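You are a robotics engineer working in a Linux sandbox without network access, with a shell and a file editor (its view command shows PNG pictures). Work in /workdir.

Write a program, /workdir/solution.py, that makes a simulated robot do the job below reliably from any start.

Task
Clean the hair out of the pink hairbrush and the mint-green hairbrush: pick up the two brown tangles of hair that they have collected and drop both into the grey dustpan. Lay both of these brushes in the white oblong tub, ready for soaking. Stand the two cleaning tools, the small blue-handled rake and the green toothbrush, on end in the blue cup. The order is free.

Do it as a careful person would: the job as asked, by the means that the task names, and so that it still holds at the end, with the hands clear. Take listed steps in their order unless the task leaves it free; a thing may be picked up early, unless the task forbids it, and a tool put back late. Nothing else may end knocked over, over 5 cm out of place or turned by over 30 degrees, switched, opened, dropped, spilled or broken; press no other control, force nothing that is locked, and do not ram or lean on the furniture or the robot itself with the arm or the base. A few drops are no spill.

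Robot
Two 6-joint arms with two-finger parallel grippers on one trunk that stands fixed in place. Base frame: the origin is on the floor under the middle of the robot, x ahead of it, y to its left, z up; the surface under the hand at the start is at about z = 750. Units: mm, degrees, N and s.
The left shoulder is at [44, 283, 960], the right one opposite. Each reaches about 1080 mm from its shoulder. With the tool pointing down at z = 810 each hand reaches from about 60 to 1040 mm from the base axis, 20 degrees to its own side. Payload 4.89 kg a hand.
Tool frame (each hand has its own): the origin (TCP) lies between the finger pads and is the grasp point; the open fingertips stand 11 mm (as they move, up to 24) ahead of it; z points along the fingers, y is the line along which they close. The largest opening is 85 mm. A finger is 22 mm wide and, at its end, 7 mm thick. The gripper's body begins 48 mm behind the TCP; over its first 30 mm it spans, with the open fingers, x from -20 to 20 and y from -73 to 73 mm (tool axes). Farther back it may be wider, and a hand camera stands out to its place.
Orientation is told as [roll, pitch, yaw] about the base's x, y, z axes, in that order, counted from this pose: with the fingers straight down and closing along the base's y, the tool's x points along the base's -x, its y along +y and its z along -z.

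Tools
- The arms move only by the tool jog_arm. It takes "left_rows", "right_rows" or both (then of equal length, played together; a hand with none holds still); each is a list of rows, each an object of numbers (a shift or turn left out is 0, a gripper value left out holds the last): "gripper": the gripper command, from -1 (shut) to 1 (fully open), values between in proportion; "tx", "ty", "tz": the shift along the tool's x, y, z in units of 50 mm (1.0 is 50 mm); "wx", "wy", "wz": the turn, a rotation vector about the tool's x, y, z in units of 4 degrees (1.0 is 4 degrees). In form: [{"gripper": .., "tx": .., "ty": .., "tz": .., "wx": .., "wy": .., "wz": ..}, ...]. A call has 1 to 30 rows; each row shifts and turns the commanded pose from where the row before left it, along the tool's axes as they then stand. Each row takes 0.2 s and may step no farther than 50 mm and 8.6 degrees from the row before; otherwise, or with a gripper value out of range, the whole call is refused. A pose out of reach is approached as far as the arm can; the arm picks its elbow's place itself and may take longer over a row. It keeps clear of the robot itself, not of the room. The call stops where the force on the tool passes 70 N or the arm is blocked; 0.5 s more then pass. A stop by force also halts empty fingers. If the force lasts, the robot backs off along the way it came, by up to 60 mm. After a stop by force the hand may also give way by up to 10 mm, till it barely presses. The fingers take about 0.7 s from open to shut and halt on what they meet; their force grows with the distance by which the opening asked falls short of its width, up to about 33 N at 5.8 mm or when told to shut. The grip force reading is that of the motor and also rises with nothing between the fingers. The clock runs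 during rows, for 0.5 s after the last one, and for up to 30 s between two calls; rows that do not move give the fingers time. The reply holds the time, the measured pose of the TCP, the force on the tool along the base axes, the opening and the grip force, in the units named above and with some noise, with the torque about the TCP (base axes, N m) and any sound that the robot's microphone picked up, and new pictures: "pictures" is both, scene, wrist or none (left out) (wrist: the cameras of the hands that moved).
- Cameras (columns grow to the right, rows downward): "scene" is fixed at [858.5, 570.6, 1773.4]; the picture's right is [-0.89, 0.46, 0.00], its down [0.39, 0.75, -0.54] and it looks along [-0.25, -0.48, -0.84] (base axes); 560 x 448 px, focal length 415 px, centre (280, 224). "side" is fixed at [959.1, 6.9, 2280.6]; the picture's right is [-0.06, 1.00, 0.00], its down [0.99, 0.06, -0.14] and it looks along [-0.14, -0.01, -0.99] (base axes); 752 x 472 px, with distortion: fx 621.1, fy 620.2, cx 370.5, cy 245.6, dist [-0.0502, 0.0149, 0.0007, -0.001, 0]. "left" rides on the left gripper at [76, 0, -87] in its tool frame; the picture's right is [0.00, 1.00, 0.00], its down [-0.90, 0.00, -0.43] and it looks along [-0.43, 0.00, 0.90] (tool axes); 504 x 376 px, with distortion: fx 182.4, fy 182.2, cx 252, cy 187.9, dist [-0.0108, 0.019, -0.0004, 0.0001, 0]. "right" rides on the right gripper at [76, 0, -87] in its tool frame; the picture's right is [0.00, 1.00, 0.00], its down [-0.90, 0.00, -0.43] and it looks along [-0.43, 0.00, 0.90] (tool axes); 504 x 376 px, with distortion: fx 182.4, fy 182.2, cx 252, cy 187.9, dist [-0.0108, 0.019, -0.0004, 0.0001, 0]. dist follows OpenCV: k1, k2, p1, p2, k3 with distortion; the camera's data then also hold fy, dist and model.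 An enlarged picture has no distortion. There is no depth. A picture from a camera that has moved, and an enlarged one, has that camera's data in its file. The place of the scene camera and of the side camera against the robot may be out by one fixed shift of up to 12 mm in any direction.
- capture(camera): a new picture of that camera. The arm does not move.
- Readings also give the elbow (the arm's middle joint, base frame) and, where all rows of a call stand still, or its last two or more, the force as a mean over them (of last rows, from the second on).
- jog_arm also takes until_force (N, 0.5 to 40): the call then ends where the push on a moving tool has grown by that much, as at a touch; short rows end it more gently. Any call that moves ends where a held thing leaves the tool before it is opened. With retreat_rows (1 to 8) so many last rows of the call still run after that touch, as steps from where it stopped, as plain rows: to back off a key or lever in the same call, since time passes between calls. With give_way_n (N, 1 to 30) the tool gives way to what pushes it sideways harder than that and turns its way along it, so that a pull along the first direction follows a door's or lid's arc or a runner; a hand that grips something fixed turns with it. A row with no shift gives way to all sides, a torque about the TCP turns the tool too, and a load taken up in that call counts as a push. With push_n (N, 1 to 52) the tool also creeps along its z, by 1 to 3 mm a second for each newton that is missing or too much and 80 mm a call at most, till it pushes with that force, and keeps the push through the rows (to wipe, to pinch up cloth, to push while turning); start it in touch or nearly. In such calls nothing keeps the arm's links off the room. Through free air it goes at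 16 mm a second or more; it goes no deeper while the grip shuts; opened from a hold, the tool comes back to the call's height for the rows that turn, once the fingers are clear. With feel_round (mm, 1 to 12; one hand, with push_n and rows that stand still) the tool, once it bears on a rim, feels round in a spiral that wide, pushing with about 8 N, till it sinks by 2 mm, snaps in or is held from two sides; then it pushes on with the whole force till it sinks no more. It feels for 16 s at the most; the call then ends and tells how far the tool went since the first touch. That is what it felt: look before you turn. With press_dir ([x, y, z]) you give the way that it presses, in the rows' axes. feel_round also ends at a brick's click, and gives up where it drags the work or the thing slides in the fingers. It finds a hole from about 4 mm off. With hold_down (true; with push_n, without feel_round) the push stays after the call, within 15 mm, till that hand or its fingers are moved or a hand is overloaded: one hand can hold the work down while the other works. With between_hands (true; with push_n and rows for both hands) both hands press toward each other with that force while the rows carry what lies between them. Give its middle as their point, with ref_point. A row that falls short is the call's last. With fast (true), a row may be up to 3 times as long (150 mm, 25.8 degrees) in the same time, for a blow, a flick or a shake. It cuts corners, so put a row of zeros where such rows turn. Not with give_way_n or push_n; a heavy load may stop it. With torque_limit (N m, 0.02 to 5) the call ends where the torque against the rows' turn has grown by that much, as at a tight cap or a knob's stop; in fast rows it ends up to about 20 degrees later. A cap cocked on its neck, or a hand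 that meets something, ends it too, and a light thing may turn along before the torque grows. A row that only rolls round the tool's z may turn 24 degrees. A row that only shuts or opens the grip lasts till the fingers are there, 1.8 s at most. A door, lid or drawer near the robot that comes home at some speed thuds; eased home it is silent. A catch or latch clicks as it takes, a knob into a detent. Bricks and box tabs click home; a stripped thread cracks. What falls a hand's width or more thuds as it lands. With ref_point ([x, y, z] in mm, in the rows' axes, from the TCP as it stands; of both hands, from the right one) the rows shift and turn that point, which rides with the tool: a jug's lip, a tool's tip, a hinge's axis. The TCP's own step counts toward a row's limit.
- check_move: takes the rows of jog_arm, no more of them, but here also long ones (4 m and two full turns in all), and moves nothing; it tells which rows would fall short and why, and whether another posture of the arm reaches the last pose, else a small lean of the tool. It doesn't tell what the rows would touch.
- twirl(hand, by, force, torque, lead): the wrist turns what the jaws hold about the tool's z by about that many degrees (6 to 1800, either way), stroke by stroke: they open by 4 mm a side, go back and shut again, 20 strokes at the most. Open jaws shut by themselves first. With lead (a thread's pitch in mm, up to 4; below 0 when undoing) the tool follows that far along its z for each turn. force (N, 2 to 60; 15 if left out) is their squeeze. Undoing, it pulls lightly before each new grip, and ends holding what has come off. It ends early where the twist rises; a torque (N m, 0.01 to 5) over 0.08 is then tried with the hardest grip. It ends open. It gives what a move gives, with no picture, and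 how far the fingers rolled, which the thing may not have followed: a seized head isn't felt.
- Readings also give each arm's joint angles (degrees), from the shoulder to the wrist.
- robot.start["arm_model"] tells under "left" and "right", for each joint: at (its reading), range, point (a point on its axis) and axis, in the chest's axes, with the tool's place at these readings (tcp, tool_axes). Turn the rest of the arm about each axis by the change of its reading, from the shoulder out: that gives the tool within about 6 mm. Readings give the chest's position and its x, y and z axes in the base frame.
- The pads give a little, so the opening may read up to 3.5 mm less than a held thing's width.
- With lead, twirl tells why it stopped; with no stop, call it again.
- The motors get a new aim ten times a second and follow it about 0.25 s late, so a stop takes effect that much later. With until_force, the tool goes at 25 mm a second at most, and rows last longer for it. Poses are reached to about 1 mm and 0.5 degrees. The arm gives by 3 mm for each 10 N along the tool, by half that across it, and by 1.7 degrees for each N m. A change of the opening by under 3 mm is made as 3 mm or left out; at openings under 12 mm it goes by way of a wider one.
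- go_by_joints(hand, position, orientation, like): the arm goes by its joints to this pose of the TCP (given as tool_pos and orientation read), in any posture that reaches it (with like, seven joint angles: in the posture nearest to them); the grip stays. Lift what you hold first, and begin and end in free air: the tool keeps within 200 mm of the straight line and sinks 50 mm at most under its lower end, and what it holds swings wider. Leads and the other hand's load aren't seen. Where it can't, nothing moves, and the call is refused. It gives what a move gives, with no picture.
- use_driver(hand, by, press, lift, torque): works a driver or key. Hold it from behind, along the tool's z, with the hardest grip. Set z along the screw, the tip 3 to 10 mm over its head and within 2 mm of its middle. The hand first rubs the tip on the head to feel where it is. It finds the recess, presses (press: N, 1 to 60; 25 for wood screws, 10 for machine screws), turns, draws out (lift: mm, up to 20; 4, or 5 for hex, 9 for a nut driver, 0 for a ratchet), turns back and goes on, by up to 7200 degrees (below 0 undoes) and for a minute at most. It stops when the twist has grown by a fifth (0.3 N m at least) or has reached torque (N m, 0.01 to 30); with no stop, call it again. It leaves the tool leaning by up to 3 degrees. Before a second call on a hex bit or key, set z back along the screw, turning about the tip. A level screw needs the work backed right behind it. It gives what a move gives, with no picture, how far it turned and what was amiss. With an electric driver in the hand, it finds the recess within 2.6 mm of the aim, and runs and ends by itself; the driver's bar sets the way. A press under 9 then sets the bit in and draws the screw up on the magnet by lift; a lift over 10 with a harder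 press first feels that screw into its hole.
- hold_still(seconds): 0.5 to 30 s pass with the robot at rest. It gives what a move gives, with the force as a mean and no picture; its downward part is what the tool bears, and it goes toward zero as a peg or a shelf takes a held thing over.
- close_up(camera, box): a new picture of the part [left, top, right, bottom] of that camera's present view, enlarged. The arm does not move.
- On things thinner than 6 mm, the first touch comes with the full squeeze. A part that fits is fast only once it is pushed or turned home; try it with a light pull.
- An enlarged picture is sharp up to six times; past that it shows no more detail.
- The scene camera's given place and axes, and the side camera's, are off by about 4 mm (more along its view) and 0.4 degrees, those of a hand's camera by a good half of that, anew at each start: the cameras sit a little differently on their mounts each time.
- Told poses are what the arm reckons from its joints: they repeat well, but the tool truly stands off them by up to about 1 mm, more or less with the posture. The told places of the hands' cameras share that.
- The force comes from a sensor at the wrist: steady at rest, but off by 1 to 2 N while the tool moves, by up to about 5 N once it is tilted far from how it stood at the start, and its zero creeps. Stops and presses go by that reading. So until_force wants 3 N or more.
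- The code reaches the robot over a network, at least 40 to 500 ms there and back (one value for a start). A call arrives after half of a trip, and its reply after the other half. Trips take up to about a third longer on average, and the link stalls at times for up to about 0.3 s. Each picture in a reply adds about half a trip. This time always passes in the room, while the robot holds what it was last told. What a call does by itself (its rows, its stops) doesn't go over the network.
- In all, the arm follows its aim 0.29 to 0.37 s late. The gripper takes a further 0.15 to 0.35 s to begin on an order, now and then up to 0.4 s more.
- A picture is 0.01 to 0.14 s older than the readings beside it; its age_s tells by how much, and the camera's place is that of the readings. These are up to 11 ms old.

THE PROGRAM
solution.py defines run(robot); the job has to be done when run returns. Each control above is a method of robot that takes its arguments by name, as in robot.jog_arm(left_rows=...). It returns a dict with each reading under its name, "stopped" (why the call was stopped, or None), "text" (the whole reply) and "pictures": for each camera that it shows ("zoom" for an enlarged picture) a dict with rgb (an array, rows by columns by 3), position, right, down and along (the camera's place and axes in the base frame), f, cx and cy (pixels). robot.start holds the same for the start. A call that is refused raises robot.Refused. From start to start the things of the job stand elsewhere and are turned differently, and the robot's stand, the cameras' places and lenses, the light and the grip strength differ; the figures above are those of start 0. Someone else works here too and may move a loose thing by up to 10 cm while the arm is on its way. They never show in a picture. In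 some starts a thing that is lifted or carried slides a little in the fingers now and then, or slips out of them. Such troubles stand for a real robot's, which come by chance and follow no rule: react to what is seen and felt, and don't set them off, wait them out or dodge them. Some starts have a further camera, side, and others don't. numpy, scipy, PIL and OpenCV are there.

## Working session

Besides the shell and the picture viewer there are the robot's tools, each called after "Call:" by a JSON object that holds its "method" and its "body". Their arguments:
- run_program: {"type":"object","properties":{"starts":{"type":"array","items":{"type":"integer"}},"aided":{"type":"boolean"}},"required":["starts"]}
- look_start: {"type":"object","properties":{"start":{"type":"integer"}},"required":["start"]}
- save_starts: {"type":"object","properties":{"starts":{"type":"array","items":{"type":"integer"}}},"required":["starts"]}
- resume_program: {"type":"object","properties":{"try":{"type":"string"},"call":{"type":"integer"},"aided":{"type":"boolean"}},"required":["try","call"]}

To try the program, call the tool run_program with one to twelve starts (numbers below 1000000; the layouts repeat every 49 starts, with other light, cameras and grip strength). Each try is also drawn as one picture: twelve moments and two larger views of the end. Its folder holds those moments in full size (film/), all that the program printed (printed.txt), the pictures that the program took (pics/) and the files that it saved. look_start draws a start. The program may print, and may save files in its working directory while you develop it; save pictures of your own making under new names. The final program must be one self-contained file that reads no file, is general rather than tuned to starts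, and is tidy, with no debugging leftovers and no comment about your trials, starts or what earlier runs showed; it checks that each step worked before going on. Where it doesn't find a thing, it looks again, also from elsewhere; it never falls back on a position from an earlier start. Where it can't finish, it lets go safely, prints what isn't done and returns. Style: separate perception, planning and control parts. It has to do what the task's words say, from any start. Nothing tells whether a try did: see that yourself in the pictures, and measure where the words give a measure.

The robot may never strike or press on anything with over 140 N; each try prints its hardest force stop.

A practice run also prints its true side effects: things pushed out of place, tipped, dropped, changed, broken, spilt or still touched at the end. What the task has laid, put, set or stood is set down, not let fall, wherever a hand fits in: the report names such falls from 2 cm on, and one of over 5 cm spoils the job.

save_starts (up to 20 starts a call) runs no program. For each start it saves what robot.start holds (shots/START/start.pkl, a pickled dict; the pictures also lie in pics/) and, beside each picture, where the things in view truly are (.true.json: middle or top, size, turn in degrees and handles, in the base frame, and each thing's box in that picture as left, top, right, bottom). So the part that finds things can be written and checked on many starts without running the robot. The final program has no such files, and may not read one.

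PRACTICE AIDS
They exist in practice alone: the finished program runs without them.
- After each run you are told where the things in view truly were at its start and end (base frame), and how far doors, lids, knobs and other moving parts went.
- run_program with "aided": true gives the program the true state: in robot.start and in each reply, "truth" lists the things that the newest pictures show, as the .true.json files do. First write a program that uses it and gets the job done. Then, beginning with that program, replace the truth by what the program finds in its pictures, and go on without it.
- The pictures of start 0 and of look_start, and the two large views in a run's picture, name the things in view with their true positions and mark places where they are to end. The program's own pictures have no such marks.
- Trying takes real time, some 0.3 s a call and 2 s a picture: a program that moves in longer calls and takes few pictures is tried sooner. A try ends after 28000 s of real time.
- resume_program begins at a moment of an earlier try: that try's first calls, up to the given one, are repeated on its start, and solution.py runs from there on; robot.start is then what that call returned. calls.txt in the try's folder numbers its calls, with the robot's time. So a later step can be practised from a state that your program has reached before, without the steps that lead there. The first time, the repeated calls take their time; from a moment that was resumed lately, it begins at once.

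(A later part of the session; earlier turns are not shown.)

```bash
cd /workdir; cat src/a_head.py src/c_planning.py
```

```text
"""Clean two hairbrushes, lay them in the tub and stand the cleaning tools in the cup.

Perception fits shape-and-colour models to the pictures of the hand cameras.
Planning chooses grasps, releases and paths with a kinematic and collision model.
Control carries the plans out, looks again before every touch and checks every step.
Lengths are in mm and angles in degrees; poses are 4 x 4 matrices in the base frame.
"""

import copy
import functools
import itertools
from collections import Counter, namedtuple

import cv2
import numpy as np
from scipy.spatial.transform import Rotation, Slerp

# =============================================================================
# The things of the job, and geometry
# =============================================================================

TABLE = 750.0
HANDS = ("left", "right")
PINK, MINT = "pink hairbrush", "mint hairbrush"
RAKE, TOOTHBRUSH = "rake", "toothbrush"
TUB, DUSTPAN, CUP = "tub", "dustpan", "cup"
TANGLE, TANGLES = "hair tangle", 2
BRUSHES = (MINT, PINK)
TOOLS = (RAKE, TOOTHBRUSH)
RODS = BRUSHES + TOOLS
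VESSELS = (TUB, DUSTPAN, CUP)

# The counter is a dark top before a longer white one; its frame is where the dark one's right end meets the seam.
COUNTER_FRONT, COUNTER_BACK, COUNTER_RIGHT, COUNTER_LEFT = -328.0, 395.0, -215.0, 940.0
TUB_FLOOR, TUB_HEIGHT = 3.0, 74.0
PAN_FLOOR = 3.0
CUP_FLOOR, CUP_HEIGHT = 7.0, 100.0
BRISTLE_HEIGHT = 29.0
OPEN = 85.0
UP = np.array([0.0, 0.0, 1.0])

# A thing's own frame has its origin on the table under its middle, and x along it:
# toward a brush's head, the dustpan's lip, and the end that a tool is to stand on.
# A rod's axis is `height` up; its grips are (x, width) pairs, best first, and one serves to stand it up.
# Its tops are (x, height) pairs: places where a fingertip can press on it.
Rod = namedtuple("Rod", "half_length height grips standing_grip tops")
BRUSH = Rod(112, 6, ((-10, 22), (-35, 25), (-75, 34)), None, ((-50, 13), (-80, 13), (-20, 13), (60, 27), (85, 27)))
ROD = {PINK: BRUSH, MINT: BRUSH,
       RAKE: Rod(61, 6, ((-15, 18), (-47, 18), (6, 18)), (-47, 18), ((-15, 12), (-45, 12), (10, 12), (38, 9))),
       TOOTHBRUSH: Rod(95, 4, ((18, 13), (-9, 10), (55, 14)), (-9, 10), ((15, 9), (45, 9), (75, 9), (-45, 6)))}

# Each thing as boxes in its own frame: (x from, x to, y from, y to, top). The cup's is an eighth of its wall.
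BRUSH_BOXES = [(-112, -40, -17, 17, 14), (-40, 10, -12, 12, 14), (10, 112, -24, 24, BRISTLE_HEIGHT)]
BOXES = {
    PINK: BRUSH_BOXES, MINT: BRUSH_BOXES,
    RAKE: [(-61, 19, -9, 9, 12), (19, 61, -19, 19, 14)],
    TOOTHBRUSH: [(-95, -60, -7, 7, 17), (-60, 95, -7, 7, 11)],
    CUP: [(31, 37, -15, 15, CUP_HEIGHT)],
    TUB: [(-135, 135, 70, 76, TUB_HEIGHT), (-135, 135, -76, -70, TUB_HEIGHT),
          (129, 135, -76, 76, TUB_HEIGHT), (-135, -129, -76, 76, TUB_HEIGHT),
          (-130, 130, 65, 72, 35), (-130, 130, -72, -65, 35), (124, 130, -72, 72, 35), (-130, -124, -72, 72, 35)],
    DUSTPAN: [(-171, -40, -13, 13, 64), (-43, -26, -123, 123, 55), (-43, 60, 117, 123, 55),
              (-43, 60, -123, -117, 55), (60, 150, 117, 123, 36), (60, 150, -123, -117, 36)],
}


def shift(*offset):
    """The translation by a vector, or by three numbers."""
    pose = np.eye(4)
    pose[:3, 3] = np.ravel(offset)
    return pose


def turn(axis, degrees):
    """Rotations about x, y or z; `degrees` may be an array."""
    angle = np.radians(degrees)
    i, j = {"x": (1, 2), "y": (2, 0), "z": (0, 1)}[axis]
    pose = np.zeros(np.shape(angle) + (4, 4)) + np.eye(4)
    pose[..., i, i] = pose[..., j, j] = np.cos(angle)
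    pose[..., j, i] = np.sin(angle)
    pose[..., i, j] = -np.sin(angle)
    return pose


DOWN = turn("y", 180)


def flat(x, y, yaw=0.0, z=TABLE):
    """The pose of a thing that rests level at this place."""
    pose = turn("z", np.broadcast_arrays(yaw, x, y, z)[0])
    pose[..., 0, 3], pose[..., 1, 3], pose[..., 2, 3] = x, y, z
    return pose


def moved(pose, offset):
    result = np.array(pose)
    result[..., :3, 3] += offset
    return result


def carry(pose, points):
    """Points (n x 3) of a pose's own frame, in the outer frame."""
    return np.asarray(points, float) @ np.swapaxes(pose[..., :3, :3], -1, -2) + pose[..., None, :3, 3]


def spot(pose, *point):
    return carry(pose, np.reshape(point, (1, 3)))[..., 0, :]


def inverse(pose):
    return np.linalg.inv(pose)


def yaw_of(pose):
    return np.degrees(np.arctan2(pose[..., 1, 0], pose[..., 0, 0]))


def gap(a, b):
    return np.linalg.norm(a[..., :3, 3] - b[..., :3, 3], axis=-1)


def twist(a, b):
    """The angle between the orientations of two poses."""
    trace = np.sum(a[..., :3, :3] * b[..., :3, :3], axis=(-1, -2))
    return np.degrees(np.arccos(np.clip((trace - 1) / 2, -1, 1)))


def unit(vector):
    return vector / (np.linalg.norm(vector, axis=-1, keepdims=True) + 1e-9)


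def ramp(value, zero, one):
    return np.clip((value - zero) / (one - zero), 0, 1)


def lattice(*axes):
    return np.array(list(itertools.product(*axes)), float)


def rod_ends(name):
    return lattice((-ROD[name].half_length, ROD[name].half_length), [0], [0])


def fingertip(opening):
    """How far the fingertips stand ahead of the TCP at this opening."""
    return np.sqrt(57.5 ** 2 - (opening / 2 - 5.7) ** 2) - 33.0


def gripper_spheres(opening):
    """Spheres (x, y, z, radius), in the tool frame, that fill the fingers and the palm."""
    inner, tip = opening / 2, fingertip(opening)
    finger = [(x, inner + 4, tip - back, 4) for x in (-7, 0, 7) for back in (4, 12, 20)]
    finger += [(x, inner + 7, tip - 28, 7) for x in (-5, 5)]
    finger += [(x, inner + out, tip - back, 8) for x in (-10, 10) for out, back in ((9, 43), (17, 45))]
    knuckle = np.array([inner + 25, tip - 52])
    crank = np.array([56 + 0.09 * opening, -64 - 0.27 * opening])
    finger += [(x, *at, 9) for x in (-8, 8) for at in np.linspace(knuckle, crank, 5)]
    finger += [(x, *at, 9) for x in (-11, 11) for at in np.linspace([inner + 8, tip - 45], [13, -77], 5)[1:]]
    finger += [(0, 42, -78, 16)]
    finger = np.array(finger)
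    return np.vstack([finger, finger * [1, -1, 1, 1], [(0, -18, -88, 28), (0, 18, -88, 28)]])


# =============================================================================
# Planning
# =============================================================================

Posture = namedtuple("Posture", "tool elbow wrist knuckle sideways strain")


class Arm:
    """Closed-form kinematics, elbow up. A state is the TCP's x, y, z and the wrist's pitch, roll and spin."""

    def __init__(self, model, chest):
        points, sideways = np.array(model["point"]), np.array(model["axis"][1])
        self.base = points[0] + chest
        self.upper = np.linalg.norm(np.cross(points[3] - points[1], sideways))
        self.fore = np.linalg.norm(np.cross(points[4] - points[3], sideways))
        self.link, self.hand = np.abs(np.array(model["axis"][5:]) @ (model["tcp"] - points[5]))
        self.offset = (points[5] - points[0]) @ sideways
        self.ranges = np.array(model["range"]) + (4, -4)

    def bearing(self, points, offset=0.0):
        x, y = np.moveaxis(points[..., :2] - self.base[:2], -1, 0)
        return np.degrees(np.arctan2(y, x) - np.arcsin(np.clip(offset / np.hypot(x, y), -1, 1)))

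    def state_of(self, tools):
        heading = self.bearing(tools[..., :3, 3] - self.hand * tools[..., :3, 2], self.offset)
        wrist = turn("z", -heading) @ tools @ DOWN
        angles = [np.arctan2(wrist[..., 0, 2], wrist[..., 2, 2]), np.arcsin(-wrist[..., 1, 2].clip(-1, 1)),
                  np.arctan2(wrist[..., 1, 0], wrist[..., 1, 1])]
        return np.concatenate([tools[..., :3, 3], np.degrees(np.stack(angles, axis=-1))], axis=-1)

    def posture(self, states, least_bend=12.0):
        """The tool's pose and the arm's joints for each state; the strain is infinite out of reach."""
        point, (pitch, roll, spin) = states[..., :3], np.moveaxis(states[..., 3:], -1, 0)
        heading = turn("z", self.bearing(point, self.offset + self.hand * np.sin(np.radians(roll))))
        link = heading @ turn("y", pitch)
        tool = moved(link @ turn("x", roll) @ turn("z", spin) @ DOWN, point)
        knuckle = point - self.hand * tool[..., :3, 2]
        ahead, sideways = heading[..., :3, 0], heading[..., :3, 1] * self.offset
        wrist = knuckle - self.link * link[..., :3, 0] - sideways
        out, rise = np.sum((wrist - self.base) * ahead, axis=-1), wrist[..., 2] - self.base[2]
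        cosine = (out ** 2 + rise ** 2 - self.upper ** 2 - self.fore ** 2) / (2 * self.upper * self.fore)
        bend = np.arccos(cosine.clip(-1, 1))
        lean = np.arctan2(out, rise) - np.arctan2(self.fore * np.sin(bend), self.upper + self.fore * np.cos(bend))
        elbow = self.base + self.upper * (np.sin(lean)[..., None] * ahead + np.cos(lean)[..., None] * UP)
        lean, bend = np.degrees(lean), np.degrees(bend)
        allowed = (bend > least_bend) & (bend < 150) & (np.abs(roll) < 72) & (out > 120)
        for joint, angle in ((1, lean), (4, lean + bend - pitch), (6, spin)):
            allowed &= (angle > self.ranges[joint, 0]) & (angle < self.ranges[joint, 1])
        strain = 12 * ramp(bend, 40, 12) + np.abs(spin) / 25 + np.abs(roll) / 15
        return Posture(tool, elbow, wrist, knuckle, sideways, np.where(allowed, strain, np.inf))

    def strain(self, tools):
        """The strain of each tool pose; infinite where the arm can't take it."""
        posture = self.posture(self.state_of(tools))
        return np.where(twist(posture.tool, tools) < 1, posture.strain, np.inf)

    def link_spheres(self, posture):
        """Centres and radii of spheres that fill the arm from the shoulder to the last joint."""
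        _, elbow, wrist, knuckle, sideways, _ = posture
        links = ((self.base + sideways, elbow + sideways, 8, 58), (elbow, wrist, 10, 50),
                 (wrist, wrist + sideways, 5, 58), (wrist + sideways, knuckle, 4, 54))
        centres = np.concatenate([np.linspace(a, b, count, axis=-2) for a, b, count, _ in links], axis=-2)
        return centres, np.concatenate([np.full(count, radius) for _, _, count, radius in links])

    def boxes(self, tool):
        """Boxes that hold the arm and its hand at this tool pose."""
        centres, radii = self.link_spheres(self.posture(self.state_of(tool)))
        links = [(shift(centre), np.full(3, radius)) for centre, radius in zip(centres[::2], radii[::2])]
        return links + boxes_at(tool @ shift(0, 0, -270), HAND_BOXES)


# The gripper's base, the wrist, the camera and the connector, as spheres in the tool frame.
HAND_BODY = np.array([(0, 0, z, 42) for z in range(-112, -270, -30)] + [(50, 0, -100, 12), (-52, 0, -140, 30)]
                     + [(x, y, z, 14) for x in (74, 92) for y in (-9, 9) for z in (-92, -110)], float)
# The same parts, the jaws and the fingers, as boxes from 270 mm behind the TCP on.
HAND_BOXES = [(-42, 42, -42, 42, 200), (-82, 106, -28, 28, 192), (-20, 20, -70, 70, 245), (-11, 11, -35, 35, 294)]

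FOOTPRINTS = {TUB: [(-135, 135, -76, 76, TUB_HEIGHT)], DUSTPAN: [(-43, 172, -123, 123, 55)]}
# The wall, and the left end of the counter, where other things are kept.
ROOM_BOXES = [(COUNTER_BACK, COUNTER_BACK + 400, -2000, 2000, 2000),
              (-60, COUNTER_BACK, COUNTER_LEFT + 20, 2000, 40), (0, COUNTER_BACK, COUNTER_LEFT + 170, 2000, 220)]
ROBOT_BOXES = [(-150, 170, -560, 560, 60), (-80, 60, -50, 50, 1200)]
PARKED = {"left": moved(DOWN, (400, 640, 1170)), "right": moved(DOWN, (400, -640, 1170))}
PARKED_BOXES = {"left": [(-50, 480, 480, 850, 750), (-50, 245, 230, 480, 750)],
                "right": [(-50, 480, -850, -480, 750), (-50, 245, -480, -230, 750)]}
SURVEY_POSES = {hand: [moved(turn("y", pitch) @ DOWN, (x, y, 1223)) for x, pitch in ((470, 1), (760, -14))]
                for hand, y in (("left", 300), ("right", -230))}
TANGLE_OPENING = 54.0
GRASP_SLACK = 22.0
FLOORS = {TUB: TUB_FLOOR, DUSTPAN: PAN_FLOOR}
# Berths for a brush in the tub, as (offset from its middle, roll that leans the hand off the wall, lift).
# The makeshift ones are close beside the other brush or on it.
SIDE_BERTHS = lattice((33, 37, 27), (10, 15, 20, 26), [0])
MAKESHIFT_BERTHS = lattice((-10, 0, 14, 27), (0, 4, 10, 20), (12, 20, 28, 38))
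MAKESHIFT_COST = 60.0
CUP_RETREAT = shift(0, 0, -100)
CUP_BERTH = "the room that a tool in the cup may lean into"


def boxes_at(pose, boxes):
    """Boxes as pairs of the frame at their middle and their half sizes."""
    return [(pose @ shift((x0 + x1) / 2, (y0 + y1) / 2, top / 2), np.array([x1 - x0, y1 - y0, top]) / 2)
            for x0, x1, y0, y1, top in boxes]


def skin(name):
    """Points spread over a rod's underside and top."""
    return np.vstack([lattice(np.linspace(x0, x1, int((x1 - x0) / 10) + 2), (y0, 0, y1), (2, top))
                      for x0, x1, y0, y1, top in BOXES[name]])


def distance_to(boxes, centres, radii=0.0, enough=40.0):
    """For each row of spheres, its least distance to the boxes, up to `enough`."""
    radii = np.broadcast_to(radii, centres.shape[:-1])
    least = np.full(radii.shape, enough)
    for pose, half in boxes:
        extent = np.abs(pose[:3, :3]) @ half + enough
        near = np.abs(centres[..., 0] - pose[0, 3]) - radii < extent[0]
        near &= np.abs(centres[..., 1] - pose[1, 3]) - radii < extent[1]
        if near.any():
            beyond = np.abs((centres[near] - pose[:3, 3]) @ pose[:3, :3]) - half
            distance = np.linalg.norm(np.maximum(beyond, 0), axis=1) + np.minimum(beyond.max(axis=1), 0)
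            least[near] = np.minimum(least[near], distance - radii[near])
    return least.min(axis=-1)


def tips_at(orientations, points, opening):
    """Tool poses whose shut fingers reach down to the points, and no corner of the open ones lower."""
    lean_x, lean_y = orientations[..., 2, 0], orientations[..., 2, 1]
    corner = -np.sign(lean_x) * 11 * ramp(np.abs(lean_x), 0.1, 0.7)
    tools = moved(orientations, points - fingertip(10) * orientations[..., :3, 2]
                  - corner[..., None] * orientations[..., :3, 0] * (1, 1, 0))
    return moved(tools, (11 * np.abs(lean_x) + (opening / 2 + 7) * np.abs(lean_y))[..., None] * UP)


def approach(tools, rise, back):
    """For each tool pose the way to it: a pose to look from, one close above it, and itself."""
    jaw = tools[..., :3, 1]
    above = moved(tools, rise * unit(UP - jaw * jaw[..., 2:]))
    return np.stack([moved(above, back * unit(UP - 2 * tools[..., :3, 2])), above, tools], axis=-3)


def rod_grasps(name, for_cup):
    """For each grip of a rod: the opening, tool poses in its frame with the fingertips down beside it, and costs."""
    rod = ROD[name]
    if for_cup:
        pitch, roll, spin = lattice((-28, -35, -45), [0], [180]).T
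    else:
        pitch, roll, spin = lattice(range(-60, 61, 10), (0, -5, 5) if name in BRUSHES else [0], (0, 180)).T
    orientations = turn("x", roll) @ turn("y", pitch) @ turn("z", spin) @ DOWN
    handle_unseen = (spin == 180) == (name in BRUSHES)
< truncated lines 315-539 >
...bare_ways(HANDS, [grasps[np.argmin(costs)]], opening), goal):
            return goal
        return self._berths_goal(name, np.vstack([SIDE_BERTHS, MAKESHIFT_BERTHS]))

    def _berths_goal(self, name, berths):
        tub, axis = self.scene.poses[TUB], ROD[name].height
        side, which, yaw = lattice((-1, 1), range(len(berths)), (0, 180)).T
        offset, roll, lift = berths[which.astype(int)].T
        poses = (tub @ flat(0, side * offset, z=TUB_FLOOR + axis + 2 + 0.4 * roll + lift)
                 @ turn("x", side * roll) @ turn("z", yaw) @ shift(0, 0, -axis))
        costs = 0.3 * roll + np.where(lift > 0, MAKESHIFT_COST + 2 * lift, 0.8 * np.abs(offset - 33))
        free = distance_to(self.obstacles(HANDS[0], (name, TUB, TANGLE)), carry(poses, skin(name))) > 2
        return Goal(TUB, poses[free], costs[free], 95, 50)

    def _cup_goal(self, name):
        """Poses in the cup that lean away from the hand, lest the tool fall into it, and along a tool already there."""
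        heading, lean, lift = lattice(range(0, 360, 10), (14, 9, 4), (4, 9)).T
        toward_hand = turn("z", heading)[:, :3, 0]
        feet, costs = 7 * toward_hand, 2 * (14 - lean) + lift
        for other in self.scene.standing.values():
            if other is not None:
                free_side = unit(other[:3, 0] * (1, 1, 0))
                feet, costs = 16 * free_side + 8 * UP, costs + 30 * (1 - toward_hand @ free_side)
        poses = turn("z", heading) @ turn("y", 90 - lean) @ shift(-ROD[name].half_length, 0, -ROD[name].height)
        poses = moved(poses, spot(self.scene.poses[CUP], 0, 0, CUP_FLOOR) + feet + lift[:, None] * UP)
        return Goal(CUP, poses, costs, 125 if self.scene.standing else 115, 80)

    @staticmethod
    def table_goal(pose):
        return Goal(None, moved(pose, 2 * UP)[None], np.zeros(1), 40, 55)

    def release(self, load, goal, last=None):
        """The way to bring a held rod to one of the goal's poses."""
        name, held, grasp = load
        tools = goal.poses @ inverse(held)
        ways = approach(tools, goal.rise, goal.back)
        costs = goal.costs + unlike(tools, last)
        without = (name, TANGLE, CUP_BERTH) if goal.vessel == CUP else (name, TANGLE)
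        if goal.vessel == CUP:
            costs = costs + self.arms[grasp.hand].strain(tools @ CUP_RETREAT)
        if goal.vessel:
            ways, costs = self._looking_past_load(ways, costs, goal.vessel)
        costs = costs + 20 * (self.scene.inset(ways[:, 0, :3, 3]) < 50)
        if last:
            costs = costs + 30 * ramp(gap(ways[:, 0], last.look), 20, 40)
        opening = grasp.opening - GRASP_SLACK + (11 if name in BRUSHES else 26)
        return self._best([grasp.hand], ways, costs, opening, without, carry(held, skin(name)))

    def lenient_release(self, load, goal, last=None):
        """As a release, but a rod that has swung in the fingers may be laid down with one end first."""
        for pitch in [0] if goal.vessel == CUP else (0, -6, 6, -12, 12):
            way = self.release(load, goal._replace(poses=moved(goal.poses @ turn("y", pitch), abs(pitch) * UP)), last)
            if way:
                return way
        return None

    @staticmethod
    def _looking_past_load(ways, costs, vessel):
        """The ways, each with several first poses from which the vessel is seen beside the load."""
        above = ways[:, 1]
        if vessel == CUP:
            looks = [(above @ shift(0, aside, -40) @ turn("y", 12), 0) for aside in (50, -50)]
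        else:
            uphill = above[:, :3, 1] * np.sign(above[:, 2:3, 1])
            looks = [(moved(ways[:, 0], aside * uphill), 0.25 * (130 - aside)) for aside in (130, 100, 50, 0)]
        return (np.concatenate([np.concatenate([look[:, None], ways[:, 1:]], axis=1) for look, _ in looks]),
                np.concatenate([costs + cost for _, cost in looks]))

    def _grasps(self, name, pose, hand, for_cup, last=None):
        """All the ways to grasp a rod at this pose with this hand, cheapest first."""
        boxes, found = self.obstacles(hand, (name, TANGLE, CUP_BERTH)), []
        for opening, grasps, costs in rod_grasps(name, for_cup):
            ways = approach(pose @ grasps, 25, 80)
            costs = costs + self._strain(hand, ways) + unlike(ways[:, 2], last)
            usable = np.isfinite(costs)
            if usable.any():
                costs[usable] += self._crowding(hand, ways[usable], opening, boxes)
            found += [Way(hand, *way, way[-1], opening, cost) for way, cost in zip(ways, costs) if np.isfinite(cost)]
        return sorted(found, key=lambda way: way.cost)

    def _in_easy_reach(self, hand, goal, held):
        """The goal without the poses to which a hand can't bring a rod, held like this, with reach to spare."""
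        arm = self.arms[hand]
        above = approach(goal.poses @ inverse(held), goal.rise, goal.back)[:, 1]
        strain = arm.strain(moved(above, 12 * unit(above[:, :3, 3] - arm.base)))
        return goal._replace(poses=goal.poses[np.isfinite(strain)], costs=goal.costs[np.isfinite(strain)])

    def _transfer(self, name, pose, grasps, goal):
        """The best of the first few grasps from which the rod can be brought to the goal, or None."""
        options = []
        for grasp in grasps:
            load = Load(name, inverse(grasp.touch) @ pose, grasp)
            near = self._in_easy_reach(grasp.hand, goal, load.pose)
            if len(near.poses):
                release = self.release(load, near)
                options.append(release and grasp._replace(cost=grasp.cost + release.cost))
                if len(options) == 8 or release and release.cost < MAKESHIFT_COST:
                    break
        return cheapest(options)

    def grasp(self, name, goal, last=None, pose=None):
        """The way to grasp a rod so that the same hand can bring it to the goal, or None."""
        pose = self.scene.poses[name] if pose is None else pose
        return cheapest(self._transfer(name, pose, self._grasps(name, pose, hand, goal.vessel == CUP, last), goal)
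                        for hand in hands_for(last))

    def lift(self, load):
        """The way of a grasp, but leading out away from the counter's edge where that is near and there is room."""
        name, held, grasp = load
        heading, length = lattice(range(0, 360, 15), range(0, 201, 50)).T
        asides = turn("z", heading)[:, :3, 0] * length[:, None]
        offsets = np.linspace(grasp.look[:3, 3] - grasp.above[:3, 3] + asides, 0, 5, axis=1)
        ways = moved(np.broadcast_to(grasp.above, offsets.shape[:2] + (4, 4)), offsets)
        costs = 60 * ramp(self.scene.inset(spot(ways[:, 0] @ held, 0, 0, 0)), 160, -40) + 0.1 * length
        sway = lattice(np.linspace(-1.1, 1.1, 21) * ROD[name].half_length, range(-15, 16, 10), (-10, 10))
        way = self._best([grasp.hand], ways, costs, grasp.opening, (name, TANGLE), carry(held, sway))
        return grasp._replace(look=way.look) if way else grasp

    def is_attainable(self, name, goal):
        """Whether some grasp would bring a rod to the goal, wherever it lay."""
        opening, grasps, costs = next(rod_grasps(name, goal.vessel == CUP))
        return any(self._transfer(name, np.eye(4), bare_ways([hand], grasps[np.argsort(costs)], opening), goal)
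                   for hand in HANDS)

    def free_places(self, name):
        """Level poses for a rod on the open counter, with a cost for the nearness of other things and of edges."""
        poses = flat(*lattice(range(300, 951, 40), range(-280, 321, 40), range(0, 360, 30)).T)
        points = carry(poses, lattice(np.linspace(-1, 1, 9) * ROD[name].half_length, [0], [10]))
        boxes = [box for other, pose in self.scene.poses.items() if other != name
                 for box in boxes_at(pose, BOXES[other] + FOOTPRINTS.get(other, []))]
        boxes += [box for (x, y, _), _ in self.scene.tangles for box in boxes_at(flat(x, y), [(-20, 20, -20, 20, 20)])]
        room = distance_to(boxes, points, enough=110.0)
        seam = np.abs((spot(poses, -25, 0, 0) - self.scene.counter[:3, 3]) @ self.scene.counter[:3, 0])
        inset = self.scene.inset(points).min(axis=1)
        usable = (inset > 60) & (room > 45) & (seam > 50)
        return poses[usable], (20 * ramp(room, 110, 45) + 10 * ramp(inset, 140, 60))[usable]

    def relay(self, name, goal):
        """A place to lay a rod that can't go to its goal in one grasp, and from which it can; or None."""
        pose = self.scene.poses[name]
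        grasps = {hand: self._grasps(name, pose, hand, False) for hand in HANDS}
        places, costs = self.free_places(name)
        costs = costs + gap(places, pose) / 60 + twist(places, pose) / 30
        first, last = np.full((2, len(places)), np.inf)
        _, regrasps, regrasp_costs = next(rod_grasps(name, goal.vessel == CUP))
        for hand in HANDS:
            for grasp in grasps[hand][:2]:
                ways = approach(places @ inverse(pose) @ grasp.touch, 40, 55)
                first = np.minimum(first, grasp.cost + self._strain(hand, ways))
            onward = regrasp_costs + [self._onward_cost(hand, goal, regrasp) for regrasp in regrasps]
            for index in np.argsort(onward)[:3]:
                ways = approach(places @ regrasps[index], 25, 80)
                last = np.minimum(last, onward[index] + self._strain(hand, ways))
        costs = costs + first + last
        for index in np.argsort(costs)[:min(120, np.isfinite(costs).sum())]:
            stop = self.table_goal(places[index])
            if (any(self._transfer(name, pose, grasps[hand][:2], stop) for hand in HANDS)
                    and self.grasp(name, goal, pose=places[index])):
                return stop
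        return None

    def _onward_cost(self, hand, goal, grasp):
        """The least cost, collisions aside, of reaching the goal with the tool at this pose in the rod's frame."""
        near = self._in_easy_reach(hand, goal, inverse(grasp))
        ways = approach(near.poses @ grasp, goal.rise, goal.back)
        return np.min(near.costs + self._strain(hand, ways[:, 1:]), initial=np.inf)

    def drag(self, name, last=None):
        """The way to set shut fingertips on or behind a rod and to draw it nearer and into the open, or None."""
        options = []
        for hand in hands_for(last):
            for points, pull, pull_cost in self._purchases(name, self._pulls(name, hand)):
                tools, costs = self._presses(name, hand, points)
                ways = np.concatenate([approach(tools, 20, 85), moved(tools, pull)[:, None]], axis=1)
                options.append(self._best([hand], ways, costs + pull_cost + unlike(tools, last), 0, (name, CUP_BERTH)))
                if options[-1]:
                    break
        return cheapest(options)

    def _purchases(self, name, pulls):
        """The best pulls, each with places for the fingertips. A tool rolls under them, so it is rather pushed."""
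        pose, tops = self.scene.poses[name], np.insert(ROD[name].tops, 1, 0, axis=1)
        pushes = []
        for pull, cost in pulls:
            along, across, _ = pull @ pose[:3, :3]
            if name in TOOLS and not is_propped(pose) and abs(across) > abs(along):
                pushes.append(([(tops[0, 0] - 24 * along / abs(across), -24 * np.sign(across), 0)], pull, cost - 50))
        return pushes[:8] + [(tops, pull, cost) for pull, cost in pulls[:8]]

    def _presses(self, name, hand, points):
        """Tool poses, with costs, whose shut fingertips rest on one of these points of a rod's frame."""
        pose = self.scene.poses[name]
        which, swerve, tilt, spin = lattice(range(len(points)), (0, -35, 35, -70, 70), range(0, 56, 5),
                                            (0, -90, 90, -160, 160)).T
        heading = turn("z", self.arms[hand].bearing(pose[:3, 3]) + swerve)
        orientations = heading @ turn("y", -tilt) @ turn("z", spin) @ DOWN
        lowest = -np.clip(orientations[:, 2, :2] / 0.25, -1, 1) * (11, 7)
        tips = np.einsum("nij,nj->ni", orientations[:, :3, :3], np.c_[lowest, np.full(len(lowest), fingertip(0))])
        costs = 3 * which + 0.4 * tilt + 15 * ramp(tilt, 30, 55)
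        return moved(orientations, carry(pose, points)[which.astype(int)] - tips), costs

    def _pulls(self, name, hand):
        """Level pulls along which a rod leaves whatever it touches and meets nothing, cheapest first."""
        pose, boxes = self.scene.poses[name], self.obstacles(hand, (name, TANGLE, CUP_BERTH))
        heading, length = lattice(range(0, 360, 15), (130, 100, 70, 45)).T
        pulls = turn("z", yaw_of(pose) + heading)[:, :3, 0] * length[:, None]
        points = carry(pose, skin(name)) + 12 * is_propped(pose) * UP
        stages = [points + share * pulls[:, None] for share in np.linspace(0, 1, 9)]
        rooms = np.array([distance_to(boxes, stage, enough=70.0) for stage in stages])
        before, room = rooms[:-1], rooms[1:]
        usable = np.all(room > np.minimum(before + 3, 3), axis=0) & (self.scene.inset(stages[-1]).min(axis=1) > 15)
        costs = (15 * ramp(room[-1], 70, 5) + 10 * ramp(room.min(axis=0), 20, 3)
                 + 0.2 * remoteness(pose[:3, 3] + pulls) + 0.02 * length)
        # Loose hair stays on best when its brush is drawn handle first.
        if self.scene.hair_on(name) and not clings(self.scene.hair_on(name)):
            costs = costs + 30 * ramp(np.abs(heading - 180), 0, 45)
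        return [(pulls[i], costs[i]) for i in np.argsort(costs) if usable[i]]


def spread_out(points):
    """Places on the table under these points, leaving out unknown ones and those close to an earlier one."""
    places = []
    for point in points:
        if point is not None and all(np.linalg.norm(point[:2] - place[:2]) > 80 for place in places):
            places.append(np.r_[point[:2], TABLE])
    return places


def clings(tangle):
    """Hair is wound round the mint brush and may lift it; anywhere else it lies loose."""
    return tangle.support == MINT


def remoteness(points):
    """How far the points lie beyond easy reach."""
    return np.maximum(np.linalg.norm(points[..., :2], axis=-1) - 650, 0)


def pull_of(way):
    return way.end[:3, 3] - way.touch[:3, 3]


def is_propped(pose):
    return pose[2, 3] > TABLE + 8


def bare_ways(hands, tools, opening):
    """Ways that are no more than one tool pose."""
    return [Way(hand, tool, tool, tool, tool, opening, 0.0) for hand in hands for tool in tools]


def other_hand(hand):
    return HANDS[hand == "left"]


def cheapest(ways):
    return min((way for way in ways if way), key=lambda way: way.cost, default=None)


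def hands_for(last):
    """A second plan keeps to the hand of the first."""
    return [last.hand] if last else HANDS


def unlike(tools, last):
    """A cost that makes a second plan keep to the tool's orientation of the first."""
    return np.minimum(twist(tools, last.touch), 40) if last else 0.0
```

```bash
cd /workdir; sed -n 150,385p src/c_planning.py
```

```text
        pitch, roll, spin = lattice(range(-60, 61, 10), (0, -5, 5) if name in BRUSHES else [0], (0, 180)).T
    orientations = turn("x", roll) @ turn("y", pitch) @ turn("z", spin) @ DOWN
    handle_unseen = (spin == 180) == (name in BRUSHES)
    costs = 0.5 * np.abs(pitch) + 5 * np.abs(roll) + 8 * handle_unseen
    for rank, (x, width) in enumerate([rod.standing_grip] if for_cup else rod.grips):
        tips = np.array([x, 0, 0.3 if name in BRUSHES else -0.7])
        yield width + GRASP_SLACK, tips_at(orientations, tips, width + GRASP_SLACK), costs + 15 * rank


Way = namedtuple("Way", "hand look above touch end opening cost")
Goal = namedtuple("Goal", "vessel poses costs rise back")
Load = namedtuple("Load", "name pose way")


class Planner:
    """Chooses hands, grasps, releases and paths that are in reach and keep clear of the scene."""

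    def __init__(self, start, scene):
        self.arms = {hand: Arm(start["arm_model"][hand], start["chest position"]) for hand in HANDS}
        self.scene = scene
        self.failed_poses = {hand: [] for hand in HANDS}

    # ---- collisions

    def obstacles(self, hand, without=(), beside=()):
        """The boxes that a hand has to keep out of; `beside` are poses of the other hand, which else is parked."""
        scene, other = self.scene, other_hand(hand)
        boxes = boxes_at(flat(0, 0), ROBOT_BOXES + PARKED_BOXES[other])
        for tool in beside:
            boxes += self.arms[other].boxes(tool)
        if scene.counter is not None:
            boxes += boxes_at(scene.counter, ROOM_BOXES)
        for name, pose in scene.poses.items():
            if name not in without:
                boxes += boxes_at(pose, BOXES[name])
        if CUP in scene.poses:
            for angle in range(45, 360, 45):
                boxes += boxes_at(scene.poses[CUP] @ turn("z", angle), BOXES[CUP])
            for name, pose in scene.standing.items():
                length = 2 * ROD[name].half_length
                if CUP_BERTH not in without:
                    boxes += boxes_at(scene.poses[CUP], [(*(0.45 * length * np.array([-1, 1, -1, 1])), length)])
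                elif pose is not None:
                    boxes += boxes_at(pose, [(-length / 2, length / 2 - CUP_HEIGHT, -15, 15, 12)])
        if TANGLE not in without:
            for (x, y, z), _ in scene.tangles:
                boxes += boxes_at(flat(x, y), [(-16, 16, -16, 16, 1.5 * (z - TABLE))])
        return boxes

    def clearance(self, hand, posture, opening, boxes, load=None):
        """The room to spare round the arm, the hand and its load (points in the tool frame)."""
        fingers = gripper_spheres(opening)
        centres, radii = self.arms[hand].link_spheres(posture)
        centres = np.concatenate([centres, carry(posture.tool, HAND_BODY[:, :3])], axis=-2)
        radii = np.concatenate([radii + 10, HAND_BODY[:, 3] + 8])
        room = np.minimum(distance_to(boxes, centres, radii), np.min(centres[..., 2] - radii, axis=-1) - TABLE - 12)
        room = np.minimum(room, distance_to(boxes, carry(posture.tool, fingers[:, :3]), fingers[:, 3] + 3))
        return room if load is None else np.minimum(room, distance_to(boxes, carry(posture.tool, load)))

    def _strain(self, hand, ways):
        arm = self.arms[hand]
        unbroken = np.ptp(arm.state_of(ways)[..., 5], axis=-1) < 90
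        tried = sum(np.any((gap(ways, pose) < 25) & (twist(ways, pose) < 15), axis=-1)
                    for pose in self.failed_poses[hand])
        return np.where(unbroken, arm.strain(ways).max(axis=-1) + 25 * tried, np.inf)

    def _crowding(self, hand, ways, opening, boxes, load=None):
        """A cost for how near each way comes to the boxes, the fingers' shutting at its end included."""
        arm = self.arms[hand]
        states = arm.state_of(ways)
        between = np.linspace(states[:, :-1], states[:, 1:], 3, endpoint=False)
        states = np.concatenate([*between, states[:, -1:]], axis=1)
        room = self.clearance(hand, arm.posture(states), opening, boxes, load).min(axis=-1)
        fingers = np.vstack([gripper_spheres(width) for width in np.arange(opening, -1, -14)])
        room = np.minimum(room, distance_to(boxes, carry(ways[:, -1], fingers[:, :3]), fingers[:, 3] + 3))
        return np.where(room > 0, 12 * ramp(room, 8, 0), np.inf)

    def _best(self, hands, ways, costs, opening, without, load=None, beside=()):
        """The cheapest of the ways that one of the hands can go, or None."""
        best = None
        for hand in hands:
            totals = costs + self._strain(hand, ways)
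            order = np.argsort(totals)[:np.isfinite(totals).sum()]
            boxes = self.obstacles(hand, without, beside)
            for first in range(0, len(order), 24):
                batch = order[first:first + 24]
                if best and totals[batch[0]] >= best.cost - 4:
                    break
                checked = totals[batch] + self._crowding(hand, ways[batch], opening, boxes, load)
                if checked.min() < (best.cost if best else np.inf):
                    best = Way(hand, *ways[batch[np.argmin(checked)], [0, 1, 2, -1]], opening, checked.min())
        return best

    # ---- free moves

    def path(self, hand, start, end, opening, load, other_tool):
        """Tool poses from one free pose to another: the lowest roomy path, else the least tight one; or None."""
        arm, boxes = self.arms[hand], self.obstacles(hand, beside=[other_tool])
        ends = arm.state_of(np.array([start, end]))
        ends[:, 5] = ends[:, 5].clip(*(arm.ranges[6] * 0.999))
        spare = self.clearance(hand, arm.posture(ends), opening, boxes, load) - 2
        detours = lattice(range(0, 361, 30), (0, 40, 120, 240))
        best, best_slack = None, -np.inf
        for lift, swerve in sorted(detours.tolist(), key=lambda detour: detour[0] + 1.5 * detour[1]):
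            states = self._detour(arm.base, ends, lift, swerve)
            posture = arm.posture(states, least_bend=5.0)
            if not np.all(np.isfinite(posture.strain) | (gap(posture.tool, start) < 60)):
                continue
            room = self.clearance(hand, posture, opening, boxes, load)
            wanted = np.minimum(spare[0] + 0.1 * gap(posture.tool, start), spare[1] + 0.1 * gap(posture.tool, end))
            slack = np.min(room - np.minimum(wanted, 22))
            if slack > best_slack + 1 and np.all(room > np.minimum(wanted, 0)):
                best, best_slack = posture.tool, slack
            if best_slack > 0:
                break
        return best

    @staticmethod
    def _detour(shoulder, ends, lift, swerve):
        """States between two ends: raised, and drawn in where they are far out, else bowed out round the shoulder."""
        is_far = np.linalg.norm(ends[:, :3] - shoulder, axis=1, keepdims=True) > 650
        first, last = vias = ends.copy()
        vias[:, :2] += swerve * is_far * unit(shoulder[:2] - ends[:, :2])
        vias[:, 2] = np.maximum(vias[:, 2], ends[:, 2].min() + lift)
        middle = vias.mean(axis=0)
        middle[:2] += swerve * ~is_far.any() * unit(middle[:2] - shoulder[:2])
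        legs = []
        for a, b in itertools.pairwise([ends[0], first, middle, last, ends[1]]):
            count = int(np.ceil(max(np.linalg.norm(b[:3] - a[:3]) / 15, np.linalg.norm(b[3:] - a[3:]) / 4)))
            legs.append(np.linspace(a, b, count, endpoint=False))
        return np.vstack(legs + [ends[1:]])

    def viewpoints(self, point, distance):
        """Ways of one hand, each a single pose, from which its camera sees a point from above and from two sides."""
        options = []
        for hand in HANDS:
            tilt, extra = lattice(range(0, 51, 10), (0, 70, 140)).T
            tools = turn("z", self.arms[hand].bearing(point)) @ turn("y", -tilt) @ DOWN
            tools = moved(tools, point - (distance + extra)[:, None] * tools[:, :3, 2])
            costs = 0.5 * tilt + 0.1 * extra
            options.append([self._best([hand], approach(tools @ shift(*offset, 0), 0, 0), costs, OPEN, ())
                            for offset in ((-70, 0), (-20, 80), (-20, -80))])
        ways = min(options, key=lambda option: sum(way.cost if way else 100 for way in option))
        return [way for way in ways if way]

    # ---- tangles

    def pinch(self, tangle, retry=0, hands=HANDS, last=None, beside=()):
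        """The way to pinch a tangle right above what it rests on; each retry aims a little differently."""
        if tangle.support in BRUSHES:
            tools, costs = self._pinches_on_brush(tangle, retry)
            without = (TANGLE, tangle.support)
        else:
            tools, costs = self._pinches_on_level(tangle, retry)
            without = (TANGLE,)
        hands = [hand for hand in hands if self.drop(hand)]
        costs = costs + unlike(tools, last)
        return self._best(hands, approach(tools, 40, 55), costs, TANGLE_OPENING, without, beside=beside)

    def _pinches_on_brush(self, tangle, retry):
        """The hair's middle between the pads and the fingertips off the bristles, best shutting across the brush."""
        spin, pitch, roll = lattice(range(0, 360, 15), range(-20, 21, 5), (0, -6, 6, -12, 12)).T
        heading = turn("z", yaw_of(self.scene.poses[tangle.support]) + spin)
        orientations = heading @ turn("y", pitch) @ turn("x", roll) @ DOWN
        depth = (0.7, 0.35, 1.0)[retry % 3] * (tangle.point[2] - TABLE - BRISTLE_HEIGHT + 3)
        depth = np.maximum(depth - 0.12 * np.abs(pitch) - 0.1 * np.abs(roll), 3.2 - ramp(np.abs(pitch), 5, 15))
        points = tangle.point + depth[:, None] * orientations[:, :3, 2] + (2.0, -2.0)[retry % 2] * heading[:, :3, 0]
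        costs = (0.7 * np.abs(pitch) + 1.5 * np.abs(roll) + 5 * (1 - np.cos(np.radians(spin)))
                 + 12 * np.abs(np.sin(np.radians(spin))))
        return moved(orientations, points - fingertip(10) * orientations[:, :3, 2]), costs

    @staticmethod
    def _pinches_on_level(tangle, retry):
        spin, pitch, aside = lattice(range(0, 360, 15), range(-50, 51, 10), (0, -6, 6)).T
        point = np.r_[tangle.point[:2], TABLE + FLOORS.get(tangle.support, 0) + 0.5]
        points = point + (aside - 0.1 * pitch)[:, None] * turn("z", spin)[:, :3, 0]
        variety = 20 * (retry > 0) * np.sin(np.radians(spin - 60 * retry)) ** 2
        return (tips_at(turn("z", spin) @ turn("y", pitch) @ DOWN, points, TANGLE_OPENING),
                0.7 * np.abs(pitch) + 3 * np.abs(aside) + variety)

    def hold(self, brush, last=None):
        """The way to hold a brush down by its handle so that the other hand can pinch its tangle, or None."""
        tangle, options = self.scene.hair_on(brush), []
        for hand in hands_for(last):
            pinch = self.pinch(tangle, hands=[other_hand(hand)])
            if pinch is None:
                continue
            tools, costs = self._presses(brush, hand, lattice((-80, -60, -40, -15), [0], [13]))
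            apart = np.linalg.norm((spot(tools, 0, 0, -150) - tangle.point)[:, :2], axis=1)
            costs = costs + pinch.cost + 40 * ramp(apart, 220, 140) + unlike(tools, last)
            way = self._best([hand], approach(tools, 20, 85), costs, 0, (brush,), beside=[pinch.look, pinch.touch])
            if way and self.pinch(tangle, hands=[pinch.hand], beside=[way.look, way.touch]):
                options.append(way)
        return cheapest(options)

    def is_better_nearer(self, tangle):
        """Whether a brush that no hand can hold down is to be drawn nearer before its tangle is pinched."""
        way = self.drag(tangle.support) if clings(tangle) else None
        gain = remoteness(tangle.point) - remoteness(tangle.point + pull_of(way)) if way else 0
        return gain > 20 or not self.pinch(tangle)

    def sidestep(self, way):
        """A single pose beside a way's first, with room under the hand for a brush's head."""
        asides = np.array([50, -50, 30, -30])
        tools = way.look @ flat(0, asides, z=0)
        head = lattice(range(-30, 31, 15), range(-30, 31, 15), (30, 55))
        return self._best([way.hand], approach(tools, 0, 0), 50 - np.abs(asides), 0, (TANGLE,), head)

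    def drop(self, hand, last=None):
        """The way to let a tangle go just above a free part of the dustpan's floor."""
        points = carry(self.scene.poses[DUSTPAN], lattice([45], (-45, 0, 45), [PAN_FLOOR + 20]))
        taken = sum(100 * ramp(np.linalg.norm(points - tangle.point, axis=1), 90, 20) for tangle in self.scene.tangles)
        which, spin, pitch = lattice(range(3), range(0, 360, 15), (0, -15, 15)).T
        which = which.astype(int)
        tools = tips_at(turn("z", spin) @ turn("y", pitch) @ DOWN, points[which], TANGLE_OPENING)
        costs = (taken + np.array([0, 20, 0]))[which] + 0.5 * np.abs(pitch) + unlike(tools, last)
        return self._best([hand], approach(tools, 70, 70), costs, TANGLE_OPENING, (TANGLE,))

    # ---- brushes and tools

    def goal(self, name):
        return self._tub_goal(name) if name in BRUSHES else self._cup_goal(name)

    def _tub_goal(self, name):
        """Free poses along the tub's sides, and makeshift ones too if no hand easily gets to one of those."""
        opening, grasps, costs = next(rod_grasps(name, False))
        goal = self._berths_goal(name, SIDE_BERTHS)
        if self._transfer(name, np.eye(4), bare_ways(HANDS, [grasps[np.argmin(costs)]], opening), goal):
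            return goal
        return self._berths_goal(name, np.vstack([SIDE_BERTHS, MAKESHIFT_BERTHS]))

    def _berths_goal(self, name, berths):
        tub, axis = self.scene.poses[TUB], ROD[name].height
        side, which, yaw = lattice((-1, 1), range(len(berths)), (0, 180)).T
        offset, roll, lift = berths[which.astype(int)].T
        poses = (tub @ flat(0, side * offset, z=TUB_FLOOR + axis + 2 + 0.4 * roll + lift)
```

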